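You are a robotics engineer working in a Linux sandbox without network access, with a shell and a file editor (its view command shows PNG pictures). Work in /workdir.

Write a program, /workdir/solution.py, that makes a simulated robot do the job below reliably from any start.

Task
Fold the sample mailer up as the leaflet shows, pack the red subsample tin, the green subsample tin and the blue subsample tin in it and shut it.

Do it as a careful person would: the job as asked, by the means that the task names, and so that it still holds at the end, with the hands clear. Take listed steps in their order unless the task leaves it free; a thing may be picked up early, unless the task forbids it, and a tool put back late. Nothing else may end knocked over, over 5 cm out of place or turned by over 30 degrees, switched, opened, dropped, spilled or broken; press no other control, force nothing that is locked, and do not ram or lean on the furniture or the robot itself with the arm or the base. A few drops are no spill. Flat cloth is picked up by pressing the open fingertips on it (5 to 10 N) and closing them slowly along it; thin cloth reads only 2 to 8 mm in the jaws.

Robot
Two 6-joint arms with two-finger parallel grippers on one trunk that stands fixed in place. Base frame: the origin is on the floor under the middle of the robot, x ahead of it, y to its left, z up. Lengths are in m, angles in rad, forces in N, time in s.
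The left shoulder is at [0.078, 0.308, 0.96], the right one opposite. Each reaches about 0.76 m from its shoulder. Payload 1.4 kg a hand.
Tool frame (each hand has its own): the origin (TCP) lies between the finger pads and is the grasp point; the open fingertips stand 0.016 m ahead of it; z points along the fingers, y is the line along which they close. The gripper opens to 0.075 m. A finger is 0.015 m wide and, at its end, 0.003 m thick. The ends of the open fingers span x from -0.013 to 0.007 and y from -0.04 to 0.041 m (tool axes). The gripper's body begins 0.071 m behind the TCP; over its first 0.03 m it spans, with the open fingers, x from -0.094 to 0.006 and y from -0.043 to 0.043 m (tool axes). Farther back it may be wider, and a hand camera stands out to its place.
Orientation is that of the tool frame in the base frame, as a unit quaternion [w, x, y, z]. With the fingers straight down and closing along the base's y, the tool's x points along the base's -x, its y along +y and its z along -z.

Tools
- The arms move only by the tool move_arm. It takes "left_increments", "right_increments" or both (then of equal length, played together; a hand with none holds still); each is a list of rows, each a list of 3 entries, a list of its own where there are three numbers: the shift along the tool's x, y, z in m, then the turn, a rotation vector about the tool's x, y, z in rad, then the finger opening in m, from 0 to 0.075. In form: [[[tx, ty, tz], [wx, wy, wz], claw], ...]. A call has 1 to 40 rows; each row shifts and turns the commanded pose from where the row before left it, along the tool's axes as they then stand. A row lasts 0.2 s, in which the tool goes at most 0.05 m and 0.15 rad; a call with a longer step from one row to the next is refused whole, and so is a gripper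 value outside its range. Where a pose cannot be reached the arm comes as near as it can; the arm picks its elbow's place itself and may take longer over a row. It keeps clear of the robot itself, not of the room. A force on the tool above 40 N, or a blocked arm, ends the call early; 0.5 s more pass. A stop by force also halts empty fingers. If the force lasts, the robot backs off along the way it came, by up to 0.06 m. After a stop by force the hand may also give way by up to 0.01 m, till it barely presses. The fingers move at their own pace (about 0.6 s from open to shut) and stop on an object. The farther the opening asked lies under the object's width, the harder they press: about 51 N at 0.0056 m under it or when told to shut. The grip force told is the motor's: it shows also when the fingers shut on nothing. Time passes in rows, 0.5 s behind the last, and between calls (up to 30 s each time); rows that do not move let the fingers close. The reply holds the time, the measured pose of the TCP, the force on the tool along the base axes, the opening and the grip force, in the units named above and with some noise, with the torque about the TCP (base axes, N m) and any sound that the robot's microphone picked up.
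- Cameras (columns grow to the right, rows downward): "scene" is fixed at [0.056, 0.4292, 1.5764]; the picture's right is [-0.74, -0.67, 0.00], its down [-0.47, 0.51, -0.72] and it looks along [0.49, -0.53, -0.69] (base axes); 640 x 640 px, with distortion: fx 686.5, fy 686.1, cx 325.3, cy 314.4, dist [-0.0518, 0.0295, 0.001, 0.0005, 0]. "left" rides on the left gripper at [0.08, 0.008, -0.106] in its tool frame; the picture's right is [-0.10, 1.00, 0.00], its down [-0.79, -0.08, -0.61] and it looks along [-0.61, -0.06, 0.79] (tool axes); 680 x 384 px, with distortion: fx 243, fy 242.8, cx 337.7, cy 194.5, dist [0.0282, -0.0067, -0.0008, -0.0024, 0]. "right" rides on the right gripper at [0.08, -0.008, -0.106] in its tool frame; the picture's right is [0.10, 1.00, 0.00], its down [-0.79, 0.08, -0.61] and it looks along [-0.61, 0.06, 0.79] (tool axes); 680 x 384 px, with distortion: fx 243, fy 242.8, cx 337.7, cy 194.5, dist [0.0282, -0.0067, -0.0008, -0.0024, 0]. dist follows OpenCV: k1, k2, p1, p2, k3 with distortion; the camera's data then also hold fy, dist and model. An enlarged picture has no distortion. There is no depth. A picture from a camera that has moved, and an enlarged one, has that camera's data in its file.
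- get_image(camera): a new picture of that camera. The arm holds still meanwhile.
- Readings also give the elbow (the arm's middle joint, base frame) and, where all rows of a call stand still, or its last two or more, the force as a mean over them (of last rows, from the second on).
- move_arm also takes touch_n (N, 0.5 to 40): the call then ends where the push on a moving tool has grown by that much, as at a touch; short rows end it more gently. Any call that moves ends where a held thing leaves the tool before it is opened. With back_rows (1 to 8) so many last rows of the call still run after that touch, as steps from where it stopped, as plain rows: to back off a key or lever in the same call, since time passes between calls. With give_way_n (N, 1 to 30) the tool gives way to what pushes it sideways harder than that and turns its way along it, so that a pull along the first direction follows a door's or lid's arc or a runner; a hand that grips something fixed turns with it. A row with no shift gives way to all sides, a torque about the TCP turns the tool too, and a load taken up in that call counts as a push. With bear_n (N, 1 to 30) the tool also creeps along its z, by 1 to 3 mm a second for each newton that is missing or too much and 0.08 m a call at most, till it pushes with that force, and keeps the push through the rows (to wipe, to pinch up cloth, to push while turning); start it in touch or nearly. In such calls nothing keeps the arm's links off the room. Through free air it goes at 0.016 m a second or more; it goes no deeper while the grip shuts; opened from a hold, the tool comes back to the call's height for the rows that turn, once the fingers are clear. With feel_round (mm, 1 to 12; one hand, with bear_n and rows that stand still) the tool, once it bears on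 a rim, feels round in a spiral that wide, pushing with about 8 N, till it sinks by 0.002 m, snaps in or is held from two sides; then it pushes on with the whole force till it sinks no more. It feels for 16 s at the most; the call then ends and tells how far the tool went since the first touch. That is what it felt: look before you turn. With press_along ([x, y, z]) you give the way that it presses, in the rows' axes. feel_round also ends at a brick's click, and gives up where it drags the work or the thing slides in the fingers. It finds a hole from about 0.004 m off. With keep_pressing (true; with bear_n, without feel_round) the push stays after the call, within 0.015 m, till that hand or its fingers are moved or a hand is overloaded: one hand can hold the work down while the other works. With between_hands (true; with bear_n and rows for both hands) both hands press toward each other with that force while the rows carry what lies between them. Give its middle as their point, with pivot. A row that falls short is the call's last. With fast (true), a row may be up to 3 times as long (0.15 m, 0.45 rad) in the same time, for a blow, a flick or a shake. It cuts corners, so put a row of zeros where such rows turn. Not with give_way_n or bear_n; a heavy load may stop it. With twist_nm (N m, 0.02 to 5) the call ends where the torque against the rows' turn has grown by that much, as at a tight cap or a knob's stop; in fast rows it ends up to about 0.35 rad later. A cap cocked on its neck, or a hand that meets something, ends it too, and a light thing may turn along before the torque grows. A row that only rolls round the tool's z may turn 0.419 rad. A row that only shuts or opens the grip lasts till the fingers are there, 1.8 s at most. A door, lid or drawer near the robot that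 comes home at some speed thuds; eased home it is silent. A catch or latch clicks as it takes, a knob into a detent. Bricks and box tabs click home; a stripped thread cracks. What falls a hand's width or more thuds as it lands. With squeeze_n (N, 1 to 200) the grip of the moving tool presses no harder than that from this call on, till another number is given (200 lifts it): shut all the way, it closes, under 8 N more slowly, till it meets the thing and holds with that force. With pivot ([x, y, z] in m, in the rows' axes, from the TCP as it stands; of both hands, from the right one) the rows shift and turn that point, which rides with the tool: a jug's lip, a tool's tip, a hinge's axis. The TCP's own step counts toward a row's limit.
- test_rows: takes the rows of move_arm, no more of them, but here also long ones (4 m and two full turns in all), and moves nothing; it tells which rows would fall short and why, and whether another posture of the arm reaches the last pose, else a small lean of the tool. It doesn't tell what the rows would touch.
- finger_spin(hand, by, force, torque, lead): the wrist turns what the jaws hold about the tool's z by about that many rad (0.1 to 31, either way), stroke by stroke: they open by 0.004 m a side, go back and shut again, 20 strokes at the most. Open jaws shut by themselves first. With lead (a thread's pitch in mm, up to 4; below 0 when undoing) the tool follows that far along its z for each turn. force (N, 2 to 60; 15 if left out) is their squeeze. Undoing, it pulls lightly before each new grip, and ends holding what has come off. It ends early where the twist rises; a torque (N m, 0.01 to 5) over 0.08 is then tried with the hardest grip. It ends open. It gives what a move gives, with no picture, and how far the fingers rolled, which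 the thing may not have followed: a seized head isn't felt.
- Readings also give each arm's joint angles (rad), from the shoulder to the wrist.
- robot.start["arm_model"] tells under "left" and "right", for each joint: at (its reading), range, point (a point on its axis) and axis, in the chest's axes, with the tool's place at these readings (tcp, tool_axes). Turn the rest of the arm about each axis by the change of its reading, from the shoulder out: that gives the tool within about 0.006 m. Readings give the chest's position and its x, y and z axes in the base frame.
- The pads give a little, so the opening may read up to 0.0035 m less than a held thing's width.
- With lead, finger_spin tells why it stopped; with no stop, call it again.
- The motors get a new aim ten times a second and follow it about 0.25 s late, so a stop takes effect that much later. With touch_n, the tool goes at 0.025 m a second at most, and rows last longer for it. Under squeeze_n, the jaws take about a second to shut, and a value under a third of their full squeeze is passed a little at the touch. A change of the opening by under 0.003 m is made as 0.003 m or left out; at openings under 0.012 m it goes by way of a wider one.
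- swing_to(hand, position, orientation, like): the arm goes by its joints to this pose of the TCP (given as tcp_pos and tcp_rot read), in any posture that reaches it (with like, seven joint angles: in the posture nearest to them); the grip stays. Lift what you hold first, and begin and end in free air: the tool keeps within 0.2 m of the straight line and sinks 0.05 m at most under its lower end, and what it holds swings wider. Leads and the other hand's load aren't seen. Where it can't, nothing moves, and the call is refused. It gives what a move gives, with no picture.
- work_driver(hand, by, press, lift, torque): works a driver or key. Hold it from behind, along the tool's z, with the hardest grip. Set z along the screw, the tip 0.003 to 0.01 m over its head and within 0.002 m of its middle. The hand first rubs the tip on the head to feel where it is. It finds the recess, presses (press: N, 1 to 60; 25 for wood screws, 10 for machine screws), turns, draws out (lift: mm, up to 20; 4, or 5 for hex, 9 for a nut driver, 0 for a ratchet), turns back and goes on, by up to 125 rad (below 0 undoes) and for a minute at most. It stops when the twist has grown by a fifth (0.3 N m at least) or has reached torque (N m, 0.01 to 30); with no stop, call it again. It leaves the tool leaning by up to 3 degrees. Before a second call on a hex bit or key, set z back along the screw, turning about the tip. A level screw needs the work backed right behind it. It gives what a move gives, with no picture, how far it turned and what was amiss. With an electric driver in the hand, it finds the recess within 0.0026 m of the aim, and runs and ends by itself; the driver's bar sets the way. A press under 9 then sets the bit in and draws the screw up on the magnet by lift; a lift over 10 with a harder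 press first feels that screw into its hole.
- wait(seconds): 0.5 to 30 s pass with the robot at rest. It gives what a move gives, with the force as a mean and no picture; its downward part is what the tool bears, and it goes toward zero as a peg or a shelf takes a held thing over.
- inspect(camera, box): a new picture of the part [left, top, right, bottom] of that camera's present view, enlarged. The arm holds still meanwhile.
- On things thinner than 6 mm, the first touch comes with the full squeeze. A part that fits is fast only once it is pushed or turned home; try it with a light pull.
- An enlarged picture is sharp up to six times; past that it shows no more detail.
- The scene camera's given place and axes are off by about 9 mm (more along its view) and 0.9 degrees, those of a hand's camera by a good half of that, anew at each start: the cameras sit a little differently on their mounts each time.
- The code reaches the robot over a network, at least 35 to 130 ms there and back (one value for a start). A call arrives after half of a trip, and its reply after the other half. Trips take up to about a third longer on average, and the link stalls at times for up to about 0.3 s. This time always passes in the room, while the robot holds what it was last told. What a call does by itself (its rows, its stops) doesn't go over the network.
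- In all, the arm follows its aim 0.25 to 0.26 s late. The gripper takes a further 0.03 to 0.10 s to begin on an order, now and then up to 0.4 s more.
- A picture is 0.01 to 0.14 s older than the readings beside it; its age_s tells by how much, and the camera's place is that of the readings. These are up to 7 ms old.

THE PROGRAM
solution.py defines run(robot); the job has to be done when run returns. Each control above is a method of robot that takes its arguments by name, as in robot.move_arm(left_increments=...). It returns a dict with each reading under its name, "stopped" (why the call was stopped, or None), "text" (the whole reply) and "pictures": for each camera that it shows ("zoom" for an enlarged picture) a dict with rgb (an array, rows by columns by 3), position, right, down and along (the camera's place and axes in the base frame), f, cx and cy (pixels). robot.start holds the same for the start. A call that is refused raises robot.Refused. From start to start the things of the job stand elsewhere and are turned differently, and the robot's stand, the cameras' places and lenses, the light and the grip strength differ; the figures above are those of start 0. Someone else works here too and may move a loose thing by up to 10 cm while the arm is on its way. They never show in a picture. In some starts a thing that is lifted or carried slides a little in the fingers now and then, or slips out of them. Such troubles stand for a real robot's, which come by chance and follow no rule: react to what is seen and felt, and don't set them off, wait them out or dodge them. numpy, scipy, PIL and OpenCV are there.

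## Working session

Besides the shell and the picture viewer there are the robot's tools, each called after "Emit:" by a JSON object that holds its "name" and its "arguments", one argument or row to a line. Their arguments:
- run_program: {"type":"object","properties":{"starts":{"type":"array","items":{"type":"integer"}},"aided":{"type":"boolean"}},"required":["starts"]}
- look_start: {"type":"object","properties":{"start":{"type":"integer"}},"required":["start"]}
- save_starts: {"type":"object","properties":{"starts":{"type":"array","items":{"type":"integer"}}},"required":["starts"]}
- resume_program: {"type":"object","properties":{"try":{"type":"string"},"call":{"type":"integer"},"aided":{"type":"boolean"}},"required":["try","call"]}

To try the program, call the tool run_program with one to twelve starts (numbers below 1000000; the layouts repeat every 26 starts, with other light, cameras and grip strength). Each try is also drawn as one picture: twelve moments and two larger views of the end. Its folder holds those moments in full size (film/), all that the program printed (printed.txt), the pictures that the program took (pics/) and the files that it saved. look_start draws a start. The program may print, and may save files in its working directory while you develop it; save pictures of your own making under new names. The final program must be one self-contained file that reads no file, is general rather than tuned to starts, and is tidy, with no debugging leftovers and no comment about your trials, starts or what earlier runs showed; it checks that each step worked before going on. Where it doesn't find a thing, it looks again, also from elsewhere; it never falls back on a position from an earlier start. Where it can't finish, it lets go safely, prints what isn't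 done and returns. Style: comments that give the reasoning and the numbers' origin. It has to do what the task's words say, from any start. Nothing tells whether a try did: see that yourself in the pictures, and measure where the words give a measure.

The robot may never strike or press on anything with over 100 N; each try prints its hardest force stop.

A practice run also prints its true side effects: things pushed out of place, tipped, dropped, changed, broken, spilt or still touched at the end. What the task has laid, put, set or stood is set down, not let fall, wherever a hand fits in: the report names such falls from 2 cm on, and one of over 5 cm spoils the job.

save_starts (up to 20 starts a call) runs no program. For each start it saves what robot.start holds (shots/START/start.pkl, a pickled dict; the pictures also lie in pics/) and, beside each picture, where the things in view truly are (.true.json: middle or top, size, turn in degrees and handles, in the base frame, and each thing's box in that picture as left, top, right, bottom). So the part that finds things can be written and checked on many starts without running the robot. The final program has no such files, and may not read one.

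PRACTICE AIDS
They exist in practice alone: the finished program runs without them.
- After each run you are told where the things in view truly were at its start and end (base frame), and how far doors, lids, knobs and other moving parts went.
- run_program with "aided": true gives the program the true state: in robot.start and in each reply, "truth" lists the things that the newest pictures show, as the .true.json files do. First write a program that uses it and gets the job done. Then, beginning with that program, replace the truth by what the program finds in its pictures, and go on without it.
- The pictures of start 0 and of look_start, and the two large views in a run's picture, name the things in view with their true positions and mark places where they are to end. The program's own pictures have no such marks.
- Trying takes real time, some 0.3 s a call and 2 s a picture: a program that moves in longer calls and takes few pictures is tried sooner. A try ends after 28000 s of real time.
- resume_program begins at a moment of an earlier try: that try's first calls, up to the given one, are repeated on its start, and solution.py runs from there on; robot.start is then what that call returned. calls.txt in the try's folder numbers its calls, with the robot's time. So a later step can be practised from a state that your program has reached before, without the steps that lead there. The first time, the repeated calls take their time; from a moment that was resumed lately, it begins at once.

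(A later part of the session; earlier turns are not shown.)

```bash
cd /workdir && cat runs/144_start132/log.txt | cut -c1-260 | head -120
```

```text
0 find the mailer and the tins
   cal [ 1. -4.] -0.5 12 / 12 miss 0.7
   no red 33 0.12
   no red 34 0.19
   tins(8) r[0.59 0.06] g[0.53 0.17] b[ 0.59 -0.34]
   edge 0.288 near -10 blank [ 0.4  -0.13] -104
37 put the red tin aside
   grip L26 tip-0,0 w41.0
   tins(4) r[ 3 -2]
63 put the green tin aside
   grip L10 tip0,0 w40.7
   no green 88 0.65
   no green 89 0.73
   tins(6) g[0 0]
90 slide the blank within reach
   97 M15,-2,-1    
   104 M2,-1,-0    
104 calibrate the arms
   cal [ 2. -4.] -0.4 16 / 16 miss 1.1
   tins(5) r[1 0] g[-1  2] b[-2  1]
141 crease the left side flap
   151 M1,-1,-0 liw=12   
151 crease the right side flap
   161 M1,-2,-0 riw=11   
161 crease the front wall
   171 M1,-3,-0 fw=5   
171 crease the back wall
  STOP 203 stopped (left hand): force at 40 N (the readi
   213 M7,1,2 fw=12 bw=34   
213 raise the front wall
   228 M8,2,2 fw=13 l=-5   
228 raise the front wall
   245 M7,4,3 fw=14   
245 raise the front wall
   260 M9,13,9 fw=14   
260 raise the front wall
  STOP 263 row 2 (left hand): force at 40 N (the reading
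   swing 264 l [0 0 0] 0.8
   swing 265 r [0 0 0] 0.7
  TROUBLE 265 stopped in row 2 (left hand): the force on th raise_front/press_down/_settled/settle/send
   271 M5,13,10 fw=8   
271 raise the front wall
  STOP 281 row 6 (right hand): force at 40 N (the readin
   swing 282 l [ 0 -1  1] 0.8
   swing 283 r [0 0 0] 0.8
  TROUBLE 283 stopped in row 6 (right hand): the force on t raise_front/_logged/move/send
   292 M5,14,10    
292 raise the front wall
  STOP 301 row 4 (right hand): force at 40 N (the readin
   swing 302 l [ 0 -1  1] 0.7
   swing 303 r [0 0 0] 0.8
  TROUBLE 303 stopped in row 4 (right hand): the force on t raise_front/_logged/move/send
   312 M5,13,10    
312 raise the front wall
  STOP 321 row 6 (right hand): force at 40 N (the readin
   swing 322 l [ 0 -1  1] 0.8
   swing 323 r [0 0 0] 0.7
  TROUBLE 323 stopped in row 6 (right hand): the force on t raise_front/_logged/move/send
   332 M5,14,10    
332 raise the front wall
  STOP 343 row 7 (right hand): force at 40 N (the readin
   swing 344 l [ 0 -1  1] 0.8
   swing 345 r [0 0 0] 0.7
  TROUBLE 345 stopped in row 7 (right hand): the force on t raise_front/_logged/move/send
   354 M5,14,10    
354 raise the front wall
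  STOP 365 row 7 (right hand): force at 40 N (the readin
   swing 366 l [ 1 -1  1] 0.7
   swing 367 r [0 1 0] 0.8
  TROUBLE 367 stopped in row 7 (right hand): the force on t raise_front/_logged/move/send
   376 M4,14,10    
376 raise the front wall
  STOP 387 row 7 (right hand): force at 40 N (the readin
   swing 388 l [ 0 -1  1] 0.8
   swing 389 r [0 0 0] 0.7
  TROUBLE 389 stopped in row 7 (right hand): the force on t raise_front/_logged/move/send
   398 M4,16,9    
GIVEN UP cannot raise the front wall
MB 664 calls 398 pics 86 time 673 real 485
```

```bash
cd /workdir && python3 odd.py 144 | cut -c1-300; wc -l src/*.py
```

```text
== 144_start111 layout 7
158 crease the front wall | 168 M1,-6,1 fw=1 
168 crease the front wall | 178 M1,-8,1 fw=6 
238 raise the back wall | 245 M5,-3,6 | 265 M0,-14,7 bw=135 rlw=-16 | 281 M0,-1,2 bw=95 rbe=-38 rlw=-7 lbe=-37 WIDE
541 pack the red tin| TROUBLE 546 the red tin is not where it was 0.0721 0.02 pack/set_in/pick_tin/pick_tin | 552 M1,-2,-0 | no red 564 0.75| tins(16) r[ 45 -20] g[-3 0] b[0 0]
568 pack the red tin| no red 594 0.79 | tins(11) r[2 1]
DONE
MB 817 calls 851 pics 201 time 1473 real 1402
== 144_start113 layout 9
84 slide the blank within reach | 91 M30,96,158 | 98 M69,50,92 | 105 M46,9,34 | 112 M14,4,6 
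112 slide the blank within reach | 119 M2,-1,1 
DONE
MB 837 calls 807 pics 193 time 1417 real 1321
== 144_start120 layout 16
91 slide the blank within reach | 98 M-32,9,-98 | 105 M-35,-43,-36 | 112 M-9,-54,-4 | 119 M-4,-8,-1 
119 slide the blank within reach | 126 M-1,-2,-0 
DONE
MB 760 calls 788 pics 179 time 1439 real 1321
== 144_start130 layout 0
DONE
MB 772 calls 723 pics 171 time 1327 real 1249
== 144_start131 layout 1
434 roll the right inner wall down till it clicks | 448 M-4,-1,1 row=90 rwt=84 riw=57 | swing 453 l [ 1 -1 1] 0.8 | STOP 453 stopped (right hand): the held thing left the | swing 454 r [0 0 0] 0.8 | 462 M-3,-2,1 rfe=87 rbe=89 row=89 rwt=70 riw=95 
DONE
MB 717 calls 715 pics 173 time 1346 real 1231
== 144_start132 layout 2
171 crease the back wall | STOP 203 stopped (left hand): force at 40 N (the readi | 213 M7,1,2 fw=12 bw=34 
213 raise the front wall | 228 M8,2,2 fw=13 l=-5 
228 raise the front wall | 245 M7,4,3 fw=14 
260 raise the front wall | STOP 263 row 2 (left hand): force at 40 N (the reading | swing 264 l [0 0 0] 0.8 | swing 265 r [0 0 0] 0.7 | TROUBLE 265 row 2 (left hand): the force on th raise_front/press_down/_settled/settle/send | 271 M5,13,10 fw=8 
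271 raise the front wall | STOP 281 row 6 (right hand): force at 40 N (the readin | swing 282 l [ 0 -1 1] 0.8 | swing 283 r [0 0 0] 0.8 | TROUBLE 283 row 6 (right hand): the force on t raise_front/_logged/move/send | 292 M5,14,10 
292 raise the front wall | STOP 301 row 4 (right hand): force at 40 N (the readin | swing 302 l [ 0 -1 1] 0.7 | swing 303 r [0 0 0] 0.8 | TROUBLE 303 row 4 (right hand): the force on t raise_front/_logged/move/send | 312 M5,13,10 
312 raise the front wall | STOP 321 row 6 (right hand): force at 40 N (the readin | swing 322 l [ 0 -1 1] 0.8 | swing 323 r [0 0 0] 0.7 | TROUBLE 323 row 6 (right hand): the force on t raise_front/_logged/move/send | 332 M5,14,10 
332 raise the front wall | STOP 343 row 7 (right hand): force at 40 N (the readin | swing 344 l [ 0 -1 1] 0.8 | swing 345 r [0 0 0] 0.7 | TROUBLE 345 row 7 (right hand): the force on t raise_front/_logged/move/send | 354 M5,14,10 
354 raise the front wall | STOP 365 row 7 (right hand): force at 40 N (the readin | swing 366 l [ 1 -1 1] 0.7 | swing 367 r [0 1 0] 0.8 | TROUBLE 367 row 7 (right hand): the force on t raise_front/_logged/move/send | 376 M4,14,10 
376 raise the front wall | STOP 387 row 7 (right hand): force at 40 N (the readin | swing 388 l [ 0 -1 1] 0.8 | swing 389 r [0 0 0] 0.7 | TROUBLE 389 row 7 (right hand): the force on t raise_front/_logged/move/send | 398 M4,16,9 
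GIVEN UP cannot raise the front wall
MB 664 calls 398 pics 86 time 673 real 485
== 144_start133 layout 3
DONE
MB 783 calls 736 pics 177 time 1342 real 1256
== 144_start134 layout 4
758 put the tuck flap inside the front wall | 780 M4,1,2 l=90 tf=87 rlw=87 llw=83 llw!97 WIDE
780 press the lid shut | 790 M4,1,2 l=90 tf=84 llw=90 llw!97 WIDE
DONE
MB 821 calls 790 pics 195 time 1426 real 1333
== 144_start135 layout 5
379 roll the left inner wall down till it clicks | 400 M6,-2,0 low=88 lwt=81 liw=51 | swing 407 l [ 0 -1 0] 0.7 | STOP 407 stopped (left hand): the held thing left the | swing 408 r [0 0 0] 0.8 | 416 M6,-4,1 lfe=89 lbe=90 low=90 lwt=80 liw=95 
454 roll the right inner wall down till it clicks | 473 M-4,-2,0 row=87 rwt=77 riw=53 | swing 477 l [ 0 -1 1] 0.8 | STOP 477 stopped (right hand): the held thing left the | swing 478 r [0 0 0] 0.7 | 486 M-3,-4,0 rfe=88 rbe=89 row=90 rwt=78 riw=90 
DONE
MB 883 calls 762 pics 175 time 1334 real 1256
== 144_start136 layout 6
222 raise the back wall | 227 M-9,-0,2 | 253 M-14,-18,4 bw=136 rlw=-16 | 269 M-12,7,-1 bw=94 rbe=-39 rlw=-5 lbe=-37 WIDE
269 fold the right back ear in | 278 M-8,4,0 fw=86 | 295 M-10,8,2 bw=80 rbe=35 
295 fold the right back ear in | 305 M-10,8,1 rbe=58 
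DONE
MB 795 calls 769 pics 178 time 1383 real 1344
   406 src/a_arm.py
   258 src/b_cal.py
   123 src/c_mailer.py
   370 src/d_see.py
   197 src/dev.py
   736 src/e_hands.py
   506 src/f_job.py
  2596 total
```

```bash
cd /workdir && cat src/a_arm.py
```

```text
import itertools
import math
from collections import Counter
from contextlib import suppress

import cv2
import numpy as np
from scipy.spatial.transform import Rotation

HANDS = ("left", "right")
OTHER = {"left": "right", "right": "left"}
TABLE = 0.740                        # height of the table top (m)
TIP = 0.016                          # the fingertips stand this far ahead of the TCP (m)
DOWN = np.diag([-1.0, 1.0, -1.0])    # fingers straight down, closing along the base's y
UP = np.array([0.0, 0.0, 1.0])


class Trouble(Exception):
    """A step cannot be done, or did not work."""


class OutOfReach(Trouble):
    """A pose lies beyond the arm's joints. Nothing has moved."""


def turn(vector):
    """Rotation matrix of a rotation vector (rad)."""
    return cv2.Rodrigues(np.asarray(vector, float))[0]


def rot(axis, degrees):
    """Rotation matrix about 'x', 'y', 'z' or a unit vector."""
    axis = np.eye(3)["xyz".index(axis)] if isinstance(axis, str) else np.asarray(axis, float)
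    return turn(axis * math.radians(degrees))


def rotvec(matrix):
    return Rotation.from_matrix(matrix).as_rotvec()


def skew(vector):
    """The matrix that takes the cross product with this vector from the left."""
    x, y, z = vector
    return np.array([[0, -z, y], [z, 0, -x], [-y, x, 0]])


def unit(vector):
    return vector / np.linalg.norm(vector, axis=-1, keepdims=True)


def sin(degrees):
    return math.sin(math.radians(degrees))


def cos(degrees):
    return math.cos(math.radians(degrees))


def wrap(degrees):
    return (degrees + 180) % 360 - 180


# ---------------------------------------------------------------- the arms

# Measured on this type of arm, per joint from the shoulder out.
PLAY = np.array([7.3, 24.0, 18.9, 21.0, 17.0, 16.0]) * 1e-3     # friction leaves a joint this far short (rad)
SAG = np.array([-0.9, 4.4, 0.9, 2.5, -1.3, -2.2]) * 1e-3        # its steady offset from the command (rad)
GAIN = np.array([80.0, 80.0, 80.0, 10.0, 10.0, 10.0])           # motor stiffness (N m / rad)
FLEX = np.radians([0.06, 0.051, 0.073, 0.41, 0.44, 0.4])        # give behind the encoder (rad / N m)
BACKLASH = np.radians([-0.157, -0.112, -0.029, -0.038, -0.093, -0.046])

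# What differs anew each time, with its spread: six joint zeros, the camera's
# shift and turn on its mount, and the shift and turn of the arm's foot.
CAL_SPREAD = np.r_[0.02, 0.02, 0.02, 0.07, 0.03, 0.04, [0.008] * 3, [0.008] * 3,
                   0.015, 0.006, 0.006, 0.006, 0.015, 0.002]


class Aim:
    """Where a hand is to be: the point between its fingertips, its axes, its
    opening, and the force that it is to put on what it touches."""

    def __init__(self, tip, axes, opening, push=(0, 0, 0)):
        self.tip, self.axes, self.opening = np.array(tip, float), axes, opening
        self.push = np.array(push, float)

    def but(self, **changes):
        return Aim(**{**vars(self), **changes})

    def shifted(self, by):
        return self.but(tip=self.tip + by)

    def drawn_back(self, distance):
        return self.shifted(-distance * self.axes[:, 2])

    def toward(self, other, share):
        return Aim(self.tip + share * (other.tip - self.tip),
                   self.axes @ turn(share * rotvec(self.axes.T @ other.axes)),
                   self.opening + share * (other.opening - self.opening),
                   self.push + share * (other.push - self.push))


class Arm:
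    """One arm: its kinematics as read, and the corrections that give its true pose."""

    JOINTS = [0, 1, 3, 4, 5, 6]     # the third entry of the readings is a fixed dummy

    def __init__(self, start, hand):
        self.hand = hand
        self.side = 1 if hand == "right" else -1
        model = start["arm_model"][hand]
        chest, origin = np.array(start["chest axes"], float).T, np.array(start["chest position"])
        self.zero = np.array(model["at"])[self.JOINTS]
        self.low, self.high = np.array(model["range"])[self.JOINTS].T
        self.points = np.array(model["point"])[self.JOINTS] @ chest.T + origin
        self.joint_axes = unit(np.array(model["axis"])[self.JOINTS] @ chest.T)
        self.tcp0 = chest @ model["tcp"] + origin
        self.axes0 = Rotation.from_matrix(chest @ np.array(model["tool_axes"]).T).as_matrix()
        self.foot = self.points[0]
        self.cal = np.zeros(18)
        self.sag = SAG.copy()
        self.lead = np.zeros(6)     # side of its play on which each joint lies, -1 to 1
        self.load = np.zeros(6)     # joint torques that the intended push takes
        self.extra = np.zeros(6)    # further torques, learnt from how far the hand lags
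        self.read(start)
        self.rest_here(self.width)

    def chain(self, q):
        """TCP, tool axes, Jacobian and joint points of the ideal arm."""
        R, shift = np.eye(3), np.zeros(3)
        axes, points = np.empty((6, 3)), np.empty((6, 3))
        for i in range(6):
            axes[i], points[i] = R @ self.joint_axes[i], R @ self.points[i] + shift
            R = R @ turn(self.joint_axes[i] * (q[i] - self.zero[i]))
            shift = points[i] - R @ self.points[i]
        tcp = R @ self.tcp0 + shift
        return tcp, R @ self.axes0, np.vstack([np.cross(axes, tcp - points).T, axes.T]), points

    def solve(self, tcp, axes, q, bounds=(-np.inf, np.inf)):
        """Joint angles of the ideal arm for a pose, starting from q, and the miss (m, degrees).

        Where a joint is at its bound, the fingertips keep their place and the hand leans.
        """
        q, (low, high) = np.clip(q, *bounds), bounds
        for _ in range(40):
            at, now, jacobian, _ = self.chain(q)
            error = np.r_[tcp - at + TIP * (axes - now)[:, 2], 0.02 * rotvec(axes @ now.T)]
            jacobian = np.r_[jacobian[:3] - skew(TIP * now[:, 2]) @ jacobian[3:], 0.02 * jacobian[3:]]
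            for _ in range(3):
                step = np.linalg.solve(jacobian.T @ jacobian + 1e-6 * np.eye(6), jacobian.T @ error)
                stuck = (q <= low) & (step < 0) | (q >= high) & (step > 0)
                if not stuck.any():
                    break
                jacobian[:, stuck] = 0
            if np.abs(step).max() < 3e-5:
                break
            q = np.clip(q + step * min(1, 0.3 / np.abs(step).max()), low, high)
        return q, np.linalg.norm(error[:3]), math.degrees(np.linalg.norm(error[3:]) / 0.02)

    def bend(self, q):
        """True minus read joint angles: zeros, backlash, and flex under weight and push."""
        tcp, axes, jacobian, points = self.chain(q)
        centres = np.array([points[1], points[1:3].mean(0), points[2:4].mean(0), points[4], points[5],
                            tcp + axes @ [-0.035, 0, -0.09]])
        mass = np.array([0, 1.2, 1.0, 0.4, 0.4, 0.7])       # rough link masses (kg)
        moment = np.cumsum((mass[:, None] * centres)[::-1], 0)[::-1] - np.cumsum(mass[::-1])[::-1, None] * points
        weight = (np.cross(moment, -9.81 * UP) * jacobian[3:].T).sum(1)
        return self.cal[:6] + BACKLASH * self.lead + FLEX * (weight - self.load)

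    def place(self, q_true):
        """True fingertip point and tool axes for true joint angles."""
        tcp, axes, _, _ = self.chain(q_true)
        tilt = turn(self.cal[15:])
        return tilt @ (tcp + TIP * axes[:, 2] - self.foot) + self.foot + self.cal[12:15], tilt @ axes

    def posture(self, aim, q, margin=0.04, lean=12):
        """Read joint angles that truly bring the hand to an aim, if need be leaning by so many degrees."""
        back = turn(-self.cal[15:])
        axes = back @ aim.axes
        tcp = back @ (aim.tip - self.foot - self.cal[12:15]) + self.foot - TIP * axes[:, 2]
        low, high = self.low + margin, self.high - margin
        low[2] = 0.41 + margin      # near a straight elbow the motors read their own friction as a force stop
        high[3] -= 0.045            # and there the arm model's 6 mm of error make this much at the wrist
        bend = self.bend(q)
        q, miss, self.leant = self.solve(tcp, axes, q + bend, (low + bend, high + bend))
        if miss > 0.0015 or self.leant > lean:
            raise OutOfReach(f"the {self.hand} hand cannot reach {np.round(aim.tip, 3)}")
        return q - self.bend(q)

    def reaches(self, aims, margin=0.06, elbow=0.0):
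        """Whether the hand gets to all aims with the elbow bent by so much. Under 0.8 rad it steers badly."""
        q = self.q
        for aim in aims:
            try:
                q = self.posture(aim, q, margin, lean=0.5)
            except OutOfReach:
                return False
            if q[2] < elbow:
                return False
        return True

    def leaning_back(self, point, lean):
        """Tool axes over a point, the camera toward the shoulder and the hand leaning that way."""
        return rot("z", math.degrees(math.atan2(*(point - self.foot)[1::-1]))) @ rot("y", -lean) @ DOWN

    def pose_in(self, reply):
        w, x, y, z = reply[self.hand + "_tcp_rot"]
        return np.array(reply[self.hand + "_tcp_pos"]), Rotation.from_quat([x, y, z, w]).as_matrix()

    def read(self, reply):
        self.read_pose = self.pose_in(reply)
        self.q_read = self.solve(*self.read_pose, np.array(reply[self.hand + "_joint angles"])[self.JOINTS])[0]
        self.width = reply[self.hand + "_gripper_width"]
        self.grip = reply[self.hand + "_gripper_force"]
        self.force = np.array(reply[self.hand + "_ft_force"])
        self.tip, self.axes = self.place(self.q_read + self.bend(self.q_read))

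    def rest_here(self, opening):
        """Take the present pose as command and aim."""
        self.command, self.q = self.read_pose, self.q_read.copy()
        self.aim = Aim(self.tip, self.axes, opening)

    def command_for(self, aim):
        """The pose to command so that the soft joints come to rest at the aim.

        Each joint is led by its play in the direction in which it moves, and
        by the deflection that the wanted push takes.
        """
        q = self.posture(aim, self.q)
        _, axes, jacobian, points = self.chain(q)
        self.lead = np.clip(self.lead + (q - self.q) * 8 / PLAY, -1, 1)
        self.load = jacobian.T @ np.r_[aim.push, np.cross(TIP * axes[:, 2], aim.push)] + self.extra
        self.load *= min(1, 0.135 / max(np.abs(self.load / GAIN).max(), 1e-9))     # more lag reads as a blocked arm
        self.q, self.aim = q, aim
        self.play = PLAY.copy()     # the shoulder's friction grows with the reach
        self.play[1] += 0.058 * (np.linalg.norm((points[5] - points[1])[:2]) - 0.35)
        return self.chain(q + self.lead * self.play - self.sag + self.load / GAIN)[:2]

    def effort(self, torques):
        """The force at the fingertips that joint torques stand for (N)."""
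        return np.linalg.lstsq(self.chain(self.q)[2].T, torques, rcond=1e-3)[0][:3]

    def learn(self, most):
        """Lean on harder by what the hand lags, up to a force of most newtons."""
        self.extra = self.extra + 0.8 * GAIN * (self.q - self.q_read)
        self.extra *= min(1, most / max(np.linalg.norm(self.effort(self.extra)), 1e-6))

    def nudge(self):
        """A command that takes the joints that stuck short of the aim the rest of the way."""
        error = self.q - self.q_read
        way = np.sign(error)
        centre = self.q - self.sag + self.load / GAIN
        now = self.solve(*self.command, self.q)[0]
        held = way * (now - centre + error)
        new = np.where(np.abs(error) > np.r_[1, 1, 1, 3, 3, 5] * 1e-3,
                       centre + way * np.maximum(0.9 * self.play, held), now)
        self.lead = np.clip((new - centre) / self.play, -1, 1)
        return self.chain(new)[:2]


class Rig:
    """Moves both arms through aims given in true coordinates."""

    def __init__(self, robot):
        self.robot = robot
        self.arms = {hand: Arm(robot.start, hand) for hand in HANDS}
        self.clicks = 0         # how many have been heard
        self.adrift = set()     # the hands whose commanded pose is not known

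    def send(self, poses, **options):
        """Play commanded poses (per hand a list of TCP, axes, opening). Returns why it stopped, or None."""
        rows, ends = {hand: [] for hand in poses}, {hand: [] for hand in poses}
        now = {hand: self.arms[hand].command for hand in poses}
        for step in zip(*poses.values()):
            step = dict(zip(poses, step))
            spin = {hand: rotvec(now[hand][1].T @ step[hand][1]) for hand in poses}
            parts = max(math.ceil(max(np.linalg.norm(step[hand][0] - now[hand][0]) / 0.049,
                                      np.linalg.norm(spin[hand]) / 0.148, 1)) for hand in poses)
            for hand, (tcp, _, opening) in step.items():
                shift = (tcp - now[hand][0]) / parts
                for _ in range(parts):
                    at, axes = now[hand]
                    rows[hand].append([(axes.T @ shift).tolist(), (spin[hand] / parts).tolist(),
                                       float(np.clip(opening, 0, 0.075))])
                    now[hand] = at + shift, axes @ turn(spin[hand] / parts)
                    ends[hand].append(now[hand])
        for first in range(0, len(next(iter(rows.values()))), 40):
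            reply = self.robot.move_arm(**{hand + "_increments": rows[hand][first:first + 40] for hand in rows},
                                        **options)
            for hand in rows:
                self.arms[hand].command = ends[hand][first:first + 40][-1]
            for arm in self.arms.values():
                arm.read(reply)
            self.clicks += str(reply.get("heard")).count("click")
            stop = "an arm fell short of its way" if any("out of reach" in key for key in reply) else reply["stopped"]
            if stop:
                # Any stop makes both arms let up, so the one that only held on has to bear down again.
                holding = {hand: arm.aim for hand, arm in self.arms.items() if hand not in rows and arm.aim.push.any()}
                self.adrift = set(HANDS)
                self.anchor(HANDS)
                if "left the tool" not in stop:
                    raise Trouble(stop)
                if holding:
                    self.move(holding)
                return stop
        return None

    def anchor(self, hands):
        """Rows count from the commanded pose, which a stop leaves unknown. A swing to where the hand is sets it anew."""
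        for arm in (self.arms[hand] for hand in hands if hand in self.adrift):
            arm.rest_here(arm.aim.opening)
            with suppress(self.robot.Refused):
                self.robot.swing_to(hand=arm.hand, position=arm.command[0].tolist(), like=np.insert(arm.q, 2, 0).tolist(),
                                    orientation=np.roll(Rotation.from_matrix(arm.command[1]).as_quat(), 1).tolist())
                self.adrift.remove(arm.hand)

    def move(self, paths, step=0.03, swing=0.12, hold=0, leaning=False, **options):
        """Go through each hand's aims in straight lines, the hands in step."""
        paths = {hand: path if isinstance(path, list) else [path] for hand, path in paths.items()}
        before = {hand: dict(vars(self.arms[hand])) for hand in paths}
        poses, length = {hand: [] for hand in paths}, max(map(len, paths.values()))
        try:
            for i in range(length):
                legs = {hand: (self.arms[hand].aim, path[min(i, len(path) - 1)]) for hand, path in paths.items()}
                count = max(math.ceil(max(np.linalg.norm(b.tip - a.tip) / step,
                                          np.linalg.norm(rotvec(a.axes.T @ b.axes)) / swing,
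                                          np.linalg.norm(b.push - a.push) / 2.5, 1) - 1e-6) for a, b in legs.values())
                marks = list(range(1, count + 1))
                if i == length - 1 and any(np.linalg.norm(b.tip - a.tip) > 0.013 * count for a, b in legs.values()):
                    marks[-1:] = count - 0.4, count - 0.1, count    # stopped abruptly, the arm overshoots and sticks there
                for hand, (a, b) in legs.items():
                    for k in marks:
                        aim = a.toward(b, k / count)
                        if not leaning:
                            self.arms[hand].extra = before[hand]["extra"] * (1 - k / count) * (i == 0)
                        poses[hand].append(self.arms[hand].command_for(aim) + (aim.opening,))
        except OutOfReach:
            for hand in paths:
                vars(self.arms[hand]).update(before[hand])
            raise
        return self.send({hand: path + path[-1:] * hold for hand, path in poses.items()}, **options)

    def follow(self, hand, path, most=6.0, within=0.006, **options):
        """Keep a hand to a path against an uncertain load: sideways it gives 8 mm for each newton."""
        arm = self.arms[hand]
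        for aim in path:
            for _ in range(3):
                stop = self.move({hand: aim}, leaning=True, **options)
                if stop:
                    return stop
                miss = np.linalg.norm(arm.tip - aim.tip)
                arm.learn(most)
                if miss < within:
                    break
        return None

    def crank(self, hand, path, first, last, lead=10.0, most=4.0, **options):
        """Swing a flap along path(angle), never aiming more than lead degrees ahead of the hand.

        A soft arm that aims far ahead cuts the corner and slips off the flap.
        Returns the angle that the hand has got to.
        """
        arm = self.arms[hand]
        angles = np.arange(first, last + lead, 2.0)
        tips = np.array([path(angle).tip for angle in angles])
        now, stalled = first, 0
        while now < last - 3 and stalled < 5:
            if self.move({hand: path(min(now + lead, last))}, step=0.008, leaning=True, **options):
                break
            arm.learn(most)
            reached = angles[np.linalg.norm(tips - arm.tip, axis=1).argmin()]
            now, stalled = max(now, reached), 0 if reached > now else stalled + 1
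        return now

    def travel(self, goals, hold=0):
        """Go to far aims through free air, joint by joint, which never runs into a joint's end."""
        self.anchor(goals)
        paths = {}
        ends = {hand: self.arms[hand].posture(goal, self.arms[hand].q) for hand, goal in goals.items()}
        count = max(math.ceil(np.abs((ends[hand] - self.arms[hand].q) / [0.1, 0.1, 0.12, 0.13, 0.12, 0.12]).max())
                    for hand in goals)
        for hand, goal in goals.items():
            arm = self.arms[hand]
            between = [arm.q + (ends[hand] - arm.q) * k / count for k in range(1, count)]
            paths[hand] = [Aim(*arm.place(q + arm.bend(q)), goal.opening) for q in between] + [goal]
        starts = {hand: self.arms[hand].q for hand in goals}
        if not self.move(paths, step=0.1, swing=0.3, hold=hold):
            for hand, start in starts.items():      # no two arms sag alike: learn it from the joints that moved
                arm = self.arms[hand]
                arm.sag = arm.sag + 0.2 * np.clip(arm.q_read - arm.q, -0.03, 0.03) * (np.abs(arm.q - start) > 0.02)

    def jaws(self, hand, opening, rows=3, **options):
        """Work the fingers and leave the arm's command as it is."""
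        arm = self.arms[hand]
        arm.aim = arm.aim.but(opening=opening)
        return self.send({hand: [arm.command + (opening,)] * rows}, **options)

    def settle(self, hand):
        """Take up what friction has left of the way to the aim. A joint that comes unstuck jumps by
        2 mm or more, so this takes some tries. A hand that stays far off is held off by something."""
        arm, misses = self.arms[hand], []
        while len(misses) < 4:
            misses.append(arm.tip - arm.aim.tip)
            far = np.linalg.norm(misses[-1])
            if far < 0.0022 or len(misses) > 2 and far > max(0.005, 3 * np.linalg.norm(misses[-1] - misses[-2])):
                return
            self.send({hand: [arm.nudge() + (arm.aim.opening,)]})
```

```bash
cd /workdir && sed -n 1,380p src/e_hands.py
```

```text
# ---------------------------------------------------------------- folding
#
# Card springs back. Measured on this mailer, a crease that was bent to 38, 75, 108, 136 and 160
# degrees comes to rest at 13, 32, 54, 69 and 84, and some 9 degrees further if it was held there for
# five seconds. So every fold is overbent. A long crease takes up to 0.25 N m while the whole mailer
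# slides under 0.2 N, so one hand always holds it down. The hands' leans and spins in the tables
# below lie midway in the corridors where they clear the card, the table and each other.

def jaw_line(axes, way):
    """The direction from the middle of the jaws to the finger that lies more to this way."""
    return axes[:, 1] * np.sign(axes[:, 1] @ way)


def fork(mailer, axes, depth, push, u, opening):
    """The aim that has the near one of two open fingers depth mm under the front wall's edge."""
    tip = mailer.on("front", u, -109.3, -1.4) + depth / 1000 * axes[:, 2]
    lowest = TABLE - 0.001 + 0.006 * abs(axes[2, 0]) + 0.0025 * abs(axes[2, 1])     # grazing the table
    tip -= axes[:, 2] * max(0, lowest - tip[2]) / -axes[2, 2]
    return Aim(tip + jaw_line(axes, mailer.axes[:, 1]) * opening / 2, axes, opening, push)


def astride(mailer, side, point, lean_u, lean_v, opening, finger, push=(0, 0, 0)):
    """The aim that has the outer (1) or inner (-1) finger at a point of a side flap."""
    axes = mailer.hand(0, side * lean_u, lean_v)
    return Aim(point - finger * jaw_line(axes, side * mailer.axes[:, 0]) * opening / 2, axes, opening, push)


# The middles of the flat blank's outer panels (mm).
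PRESS_SPOTS = [(0, -80), (0, 232)] + mirrored([(113, -78), (182, 0), (113, 78), (104, 165)])


class Folder:
    """The two hands' moves on the mailer. Each starts and ends where the hands can see it."""

    def __init__(self, robot):
        self.robot, self.rig = robot, Rig(robot)
        self.arms = self.rig.arms
        self.home = Mailer([0.40, -0.03, TABLE], -90)   # where the mailer is to stand
        self.mailer = None                              # how it was last seen
        self.edge = None                                # x of the table's front edge
        self.holder = None                              # the hand that holds it down
        self.latched = set()
        self.grey = {}                                  # how each hand's camera renders the table

    # -- looking and holding

    def station(self, hand):
        """Where a hand waits: out of the way, with the whole mailer beside the fingers in its picture."""
        side, square = self.arms[hand].side, Mailer(self.home.centre, -90)
        return Aim(square.at(side * 255, -70, 185), square.hand(-side * 10, side * 10, -5), 0.02)

    def stand_back(self, *hands):
        goals = {hand: self.station(hand) for hand in hands
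                 if np.linalg.norm(self.arms[hand].aim.tip - self.station(hand).tip) > 0.002}
        if goals:
            self.rig.travel(goals, hold=1)

    def see(self, hand, points=None):
        """Take a hand camera's picture. Given points, it is enlarged to frame them."""
        arm, start = self.arms[hand], self.robot.start
        if points is None:
            picture = self.robot.get_image(camera=hand)["pictures"][hand]
        else:       # the first picture tells how the camera sits on the hand, and so where the points will show
            box = Sight(arm, start["pictures"][hand], arm.pose_in(start)).view.box_round(points)
            picture = self.robot.inspect(camera=hand, box=box)["pictures"]["zoom"]
        return Sight(arm, picture, arm.read_pose, [hull for each in self.arms.values() for hull in hand_hulls(each, each is arm)])

    def evidence(self, sight):
        return Evidence(sight.view, sight.free, self.grey[sight.arm.hand])

    def look(self, expected=(), stay=()):
        """Measure the mailer anew. The angles just worked on are sought widely about the expected ones."""
        self.stand_back(*(hand for hand in HANDS if hand != self.holder and hand not in stay))
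        fit = self.measure(self.mailer.folded(dict(expected)), dict(expected))
        self.mailer = fit.mailer(fit.x)
        return self.mailer

    def measure(self, guess, expected):
        """Fit the mailer to both cameras' pictures. A right fit has over 75 percent of its edges on
        edges in the pictures, a wrong one mostly under 62; then the mailer is sought up to 0.15 m around."""
        fixed = [f"{hand} {part}" for hand in self.latched for part in ("outer", "top", "inner", "front ear", "back ear")]
        around = [(0, 0, 0), (0, 0, 25), (0, 0, -25)] + [(80 * cos(way), 80 * sin(way), 0) for way in range(0, 360, 60)]
        for starts in (around[:1], around):
            starts, fits = [Mailer(guess.at(u, v, 0), guess.yaw + yaw, guess.angles) for u, v, yaw in starts], []
            evidence = [self.evidence(self.see(hand, np.array([start.corners() for start in starts]))) for hand in HANDS]
            for start in starts:
                fits.append(Fit(evidence, start, expected if len(starts) == 1 else PANELS, fixed).run())
                if fits[-1].agreement() > 0.72:
                    return fits[-1]
        best = max(fits, key=lambda fit: fit.top)
        if best.agreement() < 0.6:
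            raise Trouble("the mailer is not seen")
        return best

    def press_down(self, u, v, lean_u, lean_v, opening, force):
        """Pin the flat card to the table with the left fingertips."""
        mailer, axes = self.mailer, self.mailer.hand(-90, lean_u, lean_v)
        touch = Aim(mailer.at(u, v, 2.8 + 6 * abs(axes[2, 0]) + 2.5 * abs(axes[2, 1])), axes, opening)
        if not self.holder:
            self.rig.travel({"left": touch.shifted(0.06 * UP)})
        elif np.linalg.norm(self.arms["left"].aim.tip - touch.tip) > 0.008:
            self.lift_holder(touch.shifted(0.035 * UP), step=0.01)
        else:
            return
        self.rig.move({"left": touch.shifted(0.007 * UP)}, step=0.008)
        self.rig.settle("left")
        self.rig.move({"left": [touch, touch.but(push=-force * UP)]}, step=0.005)
        self.holder = "left"

    def lift_holder(self, *path, step=0.02):
        hand, self.holder = self.holder, None
        eased = self.arms[hand].aim.but(push=(0, 0, 0))
        self.rig.move({hand: [eased, eased.shifted(0.007 * UP), *path]}, step=step)

    def hold_wall(self, hand, upright=88):
        """Pinch the front wall, stand it up, draw the mailer home and press the wall on the table."""
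        if self.holder == hand:
            return self.mailer
        self.let_go()
        side, mailer = self.arms[hand].side, self.mailer

        def pinch(angle, opening=0.0, force=0, height=39, place=mailer):
            axes = rot(place.axes[:, 0], 90 - angle) @ place.hand(side * 90, side * 38)
            return Aim(place.folded({"front": angle}).on("front", side * 56, -51.5 - height), axes, opening, -force * UP)

        # Leaning by over 28 degrees, the hand would come close to the robot's shelf.
        angle = max(mailer.angles["front"], 62)
        astride_it = pinch(angle, 0.044).but(tip=pinch(mailer.angles["front"], height=48).tip)
        self.rig.travel({hand: astride_it.drawn_back(0.05)})
        self.rig.move({hand: astride_it.drawn_back(0.02)}, step=0.015)
        self.rig.settle(hand)
        self.rig.move({hand: astride_it.drawn_back(-0.012)}, step=0.008)
        self.rig.settle(hand)
        self.rig.move({hand: [pinch(angle, 0.02), pinch(angle)]}, hold=4, squeeze_n=200)
        self.holder = hand
        if np.linalg.norm(mailer.centre - self.home.centre) > 0.008 or abs(mailer.yaw - self.home.yaw) > 3:
            self.rig.move({hand: pinch(angle, place=self.home)}, step=0.01, swing=0.04)
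            self.mailer = mailer.placed(self.home)
        self.rig.move({hand: [pinch(to, force=force, place=self.mailer) for to, force in
                              ((angle, 4), ((angle + upright) / 2, 8), (upright, 10), (upright, 18))]}, swing=0.06)
        return self.look({"front": upright})

    def let_go(self):
        """Take the holding hand, if any, off the front wall."""
        if not self.holder:
            return
        hand, self.holder = self.holder, None
        eased = self.arms[hand].aim.but(push=(0, 0, 0))
        opened = eased.but(opening=0.028)
        self.rig.move({hand: eased})
        self.rig.move({hand: opened}, hold=1)
        self.rig.move({hand: [opened.shifted(0.05 * UP),
                              opened.shifted(self.mailer.axes @ [0.12 * self.arms[hand].side, -0.03, 0.07])]})
        if self.latched:
            self.look()
        else:       # the wall springs outward and pushes the mailer back off the outer finger
            self.mailer = Mailer(self.mailer.at(0, 18, 0), self.mailer.yaw, self.mailer.angles)
            self.look({"front": 60})

    def back_off(self):
        """After a mishap, take all load off, open the fingers and draw both hands out the way they point."""
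        self.holder = None
        # Leaning apart comes first: the robot refuses any other move of two hands that are very close.
        loose = {hand: Aim(arm.tip, rot("x", 5 * arm.side) @ arm.axes, min(max(arm.width + 0.012, 0.025), 0.075))
                 for hand, arm in self.arms.items() if np.linalg.norm(arm.tip - self.station(hand).tip) > 0.02}
        for distance in (0, 0.025, 0.06):
            for hand, aim in loose.items():
                with suppress(Trouble, self.robot.Refused):
                    self.rig.move({hand: aim.drawn_back(distance)}, hold=1, squeeze_n=200)

    # -- the flat blank

    def slide(self, goal):
        """Press both hands on the blank and take it as far toward a pose as one stroke can.

        Fingertips grip card little better than the table does. The blank follows them by some
        85 percent, and turns only if they are far apart and each on a small panel.
        """
        mailer = self.mailer

        def way(hand, spot, share):
            arm, aims = self.arms[hand], []
            for part in np.linspace(0, share, 6):
                tip = mailer.toward(goal, part).at(*spot, 3.5)
                lean = np.interp(np.linalg.norm((tip - arm.foot)[:2]), (0.42, 0.62), (0, 34))
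                aims.append(Aim(tip, rot("x", arm.side * 10) @ arm.leaning_back(tip, lean), 0))
            return aims

        def can_go(hand, aims):
            lifted = [aim.shifted(0.04 * UP) for aim in (aims[0], aims[-1])]
            return (min(aim.tip[0] for aim in aims) > max(self.edge + 0.03, 0.29)
                    and self.arms[hand].reaches([lifted[0], *aims[::5], lifted[1]], 0.1))

        def gap(pair):
            return min(left.tip[1] - right.tip[1] for left, right in zip(*pair))

        for share in (1, 0.7, 0.5, 0.35, 0.2):
            ways = [[aims for aims in (way(hand, spot, share) for spot in PRESS_SPOTS) if can_go(hand, aims)]
                    for hand in HANDS]
            pair = max(itertools.product(*ways), key=gap, default=None)
            if pair and gap(pair) > 0.19:
                break
        else:
            raise Trouble("the blank lies out of reach")
        ways = dict(zip(HANDS, pair))
        self.rig.travel({hand: aims[0].shifted(0.04 * UP) for hand, aims in ways.items()})
        self.rig.move({hand: [aims[0].shifted(0.008 * UP), aims[0], aims[0].but(push=-8 * UP)]
                       for hand, aims in ways.items()}, step=0.008)
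        self.rig.move({hand: [aim.but(push=-8 * UP + 3 * unit(drag + 1e-9)) for aim, drag in
                              zip(aims, np.gradient([aim.tip for aim in aims], axis=0))]
                       for hand, aims in ways.items()}, step=0.012)
        self.rig.move({hand: [aims[-1], aims[-1].shifted(0.04 * UP)] for hand, aims in ways.items()})
        self.mailer = mailer.toward(goal, 0.85 * share)
        self.look()

    def pry(self, hand, heel, way, spin, span, top, late_force):
        """Stand a flat flap's edge off the table, so that a finger fits under it.

        One finger pins the card beside the crease, the other bears on the flap's cut
        edge, and the hand tips back over the first.
        """
        mailer = self.mailer
        way, upright = mailer.axes @ [*way, 0.0], mailer.hand(spin)
        toe, wide = np.sign(upright[:, 1] @ way), span + 8

        def aim(lean, force=0, z=2.8, span=span, opening=wide):
            axes = rot(np.cross(way, UP), lean) @ upright
            tip = mailer.at(*heel, z + 2.5 * max(0, sin(lean))) + toe * span / 2000 * axes[:, 1]
            return Aim(tip, axes, opening / 1000, -force * UP)

        level = -2.3    # the outer finger stands on the table, a card's thickness lower
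        self.rig.travel({hand: aim(level, z=50, span=wide)})
        self.rig.move({hand: aim(level, z=12, span=wide)})
        self.rig.settle(hand)
        self.rig.move({hand: [aim(level, span=wide), aim(level, 14, span=wide)]}, step=0.005)
        self.rig.move({hand: aim(level, 14, opening=0)}, hold=5, squeeze_n=12)
        self.rig.move({hand: [aim(20, 16, span=span - 4, opening=0),
                              aim(top, late_force, span=span - 4, opening=0)]}, swing=0.05)
        self.rig.move({hand: aim(top, late_force, span=span - 4)}, hold=3, squeeze_n=200)
        self.rig.move({hand: [aim(top, z=3, span=wide), aim(top / 2, z=30, span=wide), aim(0, z=60, span=wide)]})

    def pry_side(self, hand):
        side = self.arms[hand].side
        self.pry(hand, (side * 157, -24), (side, 0), 0, 58, 38, 11)
        self.look({f"{hand} inner": 12})

    def pry_front(self):
        self.pry("right", (35, -42), (0, -1), 90, 67, 22, 18)
        self.look({"front": 7})

    def low_front(self):
        """The front wall's angle for a finger that is to get under it. Small ones are seen up to 6 degrees too large."""
        return max(self.mailer.angles["front"] - 6, 5)

    def crack_back(self):
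        """Pin the back wall and lift the base by its front wall, which leaves the back wall at 30 degrees."""
        mailer = self.mailer
        self.press_down(-45, 85, -22, 0, 0.03, 20)
        across, back = mailer.axes[:, 0], mailer.axes[:, 1]
        axes, hinge = mailer.hand(90, 8, -25), mailer.at(0, 51.5, 1.4)

        def lift(angle, front, effort=1):
            tilted, tilt = mailer.folded({"front": front}), rot(across, -angle)
            tilted.frames["base"] = tilt @ mailer.axes, hinge + tilt @ (mailer.at(0, 0, 1.4) - hinge)
            edge = tilted.on("front", 65, -109.3)
            inward = unit(mailer.at(65, 51.5, 0) - edge)
            push = np.interp(angle, (25, 60), (2.5, 0.8)) * inward + np.interp(angle, (10, 30), (2.2, 1.2)) * np.cross(across, inward)
            return fork(tilted, axes, 19, effort * push, 65, 0.04)

        front = self.low_front()
        under = lift(0, front, 0)
        before = under.shifted(-0.012 * back)
        self.rig.travel({"right": before.shifted(0.05 * UP)})
        self.rig.move({"right": before.shifted(0.006 * UP)})
        self.rig.settle("right")
        self.rig.move({"right": [before, under]}, step=0.004)
        path = [under.but(push=2 * back), lift(0, max(front + 5, 15)), lift(3, max(front + 6, 22))]
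        self.rig.follow("right", path + [lift(angle, 22) for angle in (10, 20, 30, 40, 50, 60, 73)], most=2.5, within=0.005, step=0.008)
        self.robot.wait(seconds=2)
        out = lift(30, front, 0)
        self.rig.move({"right": [lift(72, 20, 0), lift(50, 15, 0), out, out.shifted(-0.025 * back),
                                 out.shifted(0.05 * UP - 0.025 * back)]}, step=0.02)
        self.stand_back("right")
        # Bent like this, the blank would lie as well on its lid: the left hand puts the base down.
        self.press_down(-40, 25, -27, 0, 0.036, 22)
        self.look({"back": 26, "front": 10})

    # -- front and back wall

    def raise_front(self):
        """Hook a finger under the front wall and swing it to 104 degrees; it comes to rest at 50."""
        mailer = self.mailer
        self.press_down(-40, 25, -27, 0, 0.036, 22)
        back, first, opening = mailer.axes[:, 1], self.low_front(), 0.026

        def swing(angle, effort=1):
            bent = mailer.folded({"front": angle})
            room = bent.on("front", 40, -109.3)[0] - 0.235      # between the hand's camera and the robot's shelf
            axes = mailer.hand(90, np.interp(angle, (40, 90), (12, 28)), -np.interp(room, (0.04, 0.085), (20, 40)))
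            push = effort * bent.frame("front")[0] @ [0, np.interp(angle, (20, 50), (1.5, 0)),
                                                      np.interp(angle, (first, first + 10, first + 40), (1.5, 3.5, 3.2))]
            at_edge = fork(bent, axes, np.interp(angle, (10, 50), (8, 10)), push, 40, opening)
            on_face = Aim(bent.on("front", 40, -99.5, -1.4) + jaw_line(axes, back) * opening / 2, axes, opening, push)
            return at_edge.toward(on_face, np.interp(angle, (40, 55), (0, 1)))

        under = swing(first, 0)
        before = under.shifted(-0.014 * back)
        self.rig.travel({"right": before.shifted(0.07 * UP)})
        self.rig.move({"right": before.shifted(0.006 * UP)})
        self.rig.settle("right")
        self.rig.move({"right": [before, under, under.but(push=1.5 * back)]}, step=0.004)
        if self.rig.crank("right", swing, first, 50) > 40:
            self.rig.crank("right", swing, 50, 104, lead=16)
            self.rig.move({"right": [swing(angle, 0) for angle in (90, 70, 55)]}, step=0.015)
        out = swing(40, 0)
        self.rig.move({"right": [out, out.shifted(-0.015 * back), out.shifted(0.04 * UP - 0.015 * back)]}, step=0.015)
        self.look({"front": 50})

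    def raise_back(self):
        """Swing the back wall over by the lid's right wing and press it flat, so that it rests upright."""
        self.press_down(-30, -2, -18, -11, 0.0, 20)
        mailer = self.look()
        across, back = mailer.axes[:, 0], mailer.axes[:, 1]
        angles = (30, 42, 54, 66, 78, 89, 110, 150)

        def by_wing(angle, opening=0.0, moment=0.17, down=None):
            # The wing is pinched 126 mm from the crease. Past upright the hand also keeps the mailer down.
            sweep = np.interp(angle, angles, (-5, 3, 10, 20, 32, 35, 35, 35))
            wing = np.interp(angle, angles, (28, 26, 22, 15, 5, -3, -6, -22))
            bent = mailer.folded({"back": angle, "right wing": wing})
            push = (bent.normal("back") * moment / 0.126 if down is None else
                    -down * UP - back * (moment / 0.126 + down * cos(angle)) / sin(angle))
            axes = rot(across, angle - 90) @ rot(UP, -wing) @ mailer.hand(90, 90 - sweep)
            return Aim(bent.on("right wing", 94, 177.5), axes, opening, push)

        first = mailer.angles["back"]
        pinch = by_wing(first, 0.046, 0)
        round_it = pinch.shifted(-np.interp(first, (30, 70), (0.013, 0)) * mailer.normal("back"))
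        self.rig.travel({"right": round_it.shifted(0.05 * across + 0.06 * UP)})
        self.rig.move({"right": round_it.shifted(0.05 * across)})
        self.rig.settle("right")
        self.rig.move({"right": round_it}, step=0.01)
        self.rig.move({"right": pinch.but(opening=0.02)})
        self.rig.move({"right": pinch.but(opening=0)}, squeeze_n=10, hold=4)
        self.rig.follow("right", [by_wing(angle) for angle in angles[1:6] if angle > first + 4], step=0.012, most=2)
        self.rig.move({"right": by_wing(89)}, squeeze_n=200, hold=3, leaning=True)
        self.rig.move({"right": by_wing(89, down=10)}, leaning=True)
        self.lift_holder(*(Aim(mailer.at(*place), mailer.hand(-90, *lean), 0) for place, lean in (
            ((-40, -12, 70), (-18, -11)), ((-200, -40, 90), (-18, -5)), ((-215, 40, 110), (-15, 8)))), step=0.03)
        self.rig.move({"right": [by_wing(angle, 0, moment, down) for angle, down, moment in (
            (98, 10, 0.18), (108, 8, 0.19), (120, 6, 0.19), (140, 4.5, 0.24))]}, step=0.008, leaning=True)
        seen = self.look({"back": 135, "right wing": -15}, stay=HANDS)
        if seen.angles["back"] < 115:
            raise Trouble("the back wall did not come over")

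        def on_wall(angle, force=0, gap=0):
            # Pressed straight down, the fingertips would slide down the wall's slope to the crease.
            tip = seen.folded({"back": angle}).on("back", -45, 96.5, -1.4 - gap) + 0.003 * UP
            return Aim(tip, seen.hand(-90, -25, 3), 0, -force * UP - min(0.4 * force, 3.4) * back)

        near = on_wall(134, gap=8)
        way_in = [near.shifted(0.04 * UP + 0.01 * back - 0.1 * across), near.shifted(0.02 * UP + 0.01 * back), near]
        self.rig.move({"left": way_in})
        self.rig.move({"left": [on_wall(136), on_wall(140, 7)]}, step=0.005)
        for angle, force in ((150, 13), (157, 18), (163, 22)):
            self.rig.move({"left": on_wall(angle, force), "right": by_wing(150, 0, 0.08, 1.5)}, step=0.004)
        self.robot.wait(seconds=8)
        self.rig.move({"left": [on_wall(152, 6), on_wall(140, 4)],
                       "right": [by_wing(146, 0, 0.1, 2), by_wing(138, 0, 0.15, 3)]}, step=0.006)
        self.rig.move({"left": [on_wall(136), *way_in[::-1], Aim(seen.at(-240, 20, 110), seen.hand(-90, -20), 0)]}, step=0.02)
        self.rig.move({"right": [by_wing(angle, 0, moment, down) for angle, down, moment in (
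            (134, 3, 0.16), (120, 5, 0.12), (105, 7, 0.06), (94, 7, 0), (94, 0, 0))]}, step=0.012)
        opened = by_wing(94, 0.04, 0)
        self.rig.move({"right": opened}, hold=2)
        out = opened.drawn_back(0.04)
        self.rig.move({"right": [out, out.shifted(0.06 * across - 0.03 * back)]})
        self.look({"back": 91, "right wing": 0, "left back ear": -20, "right back ear": -20})
```

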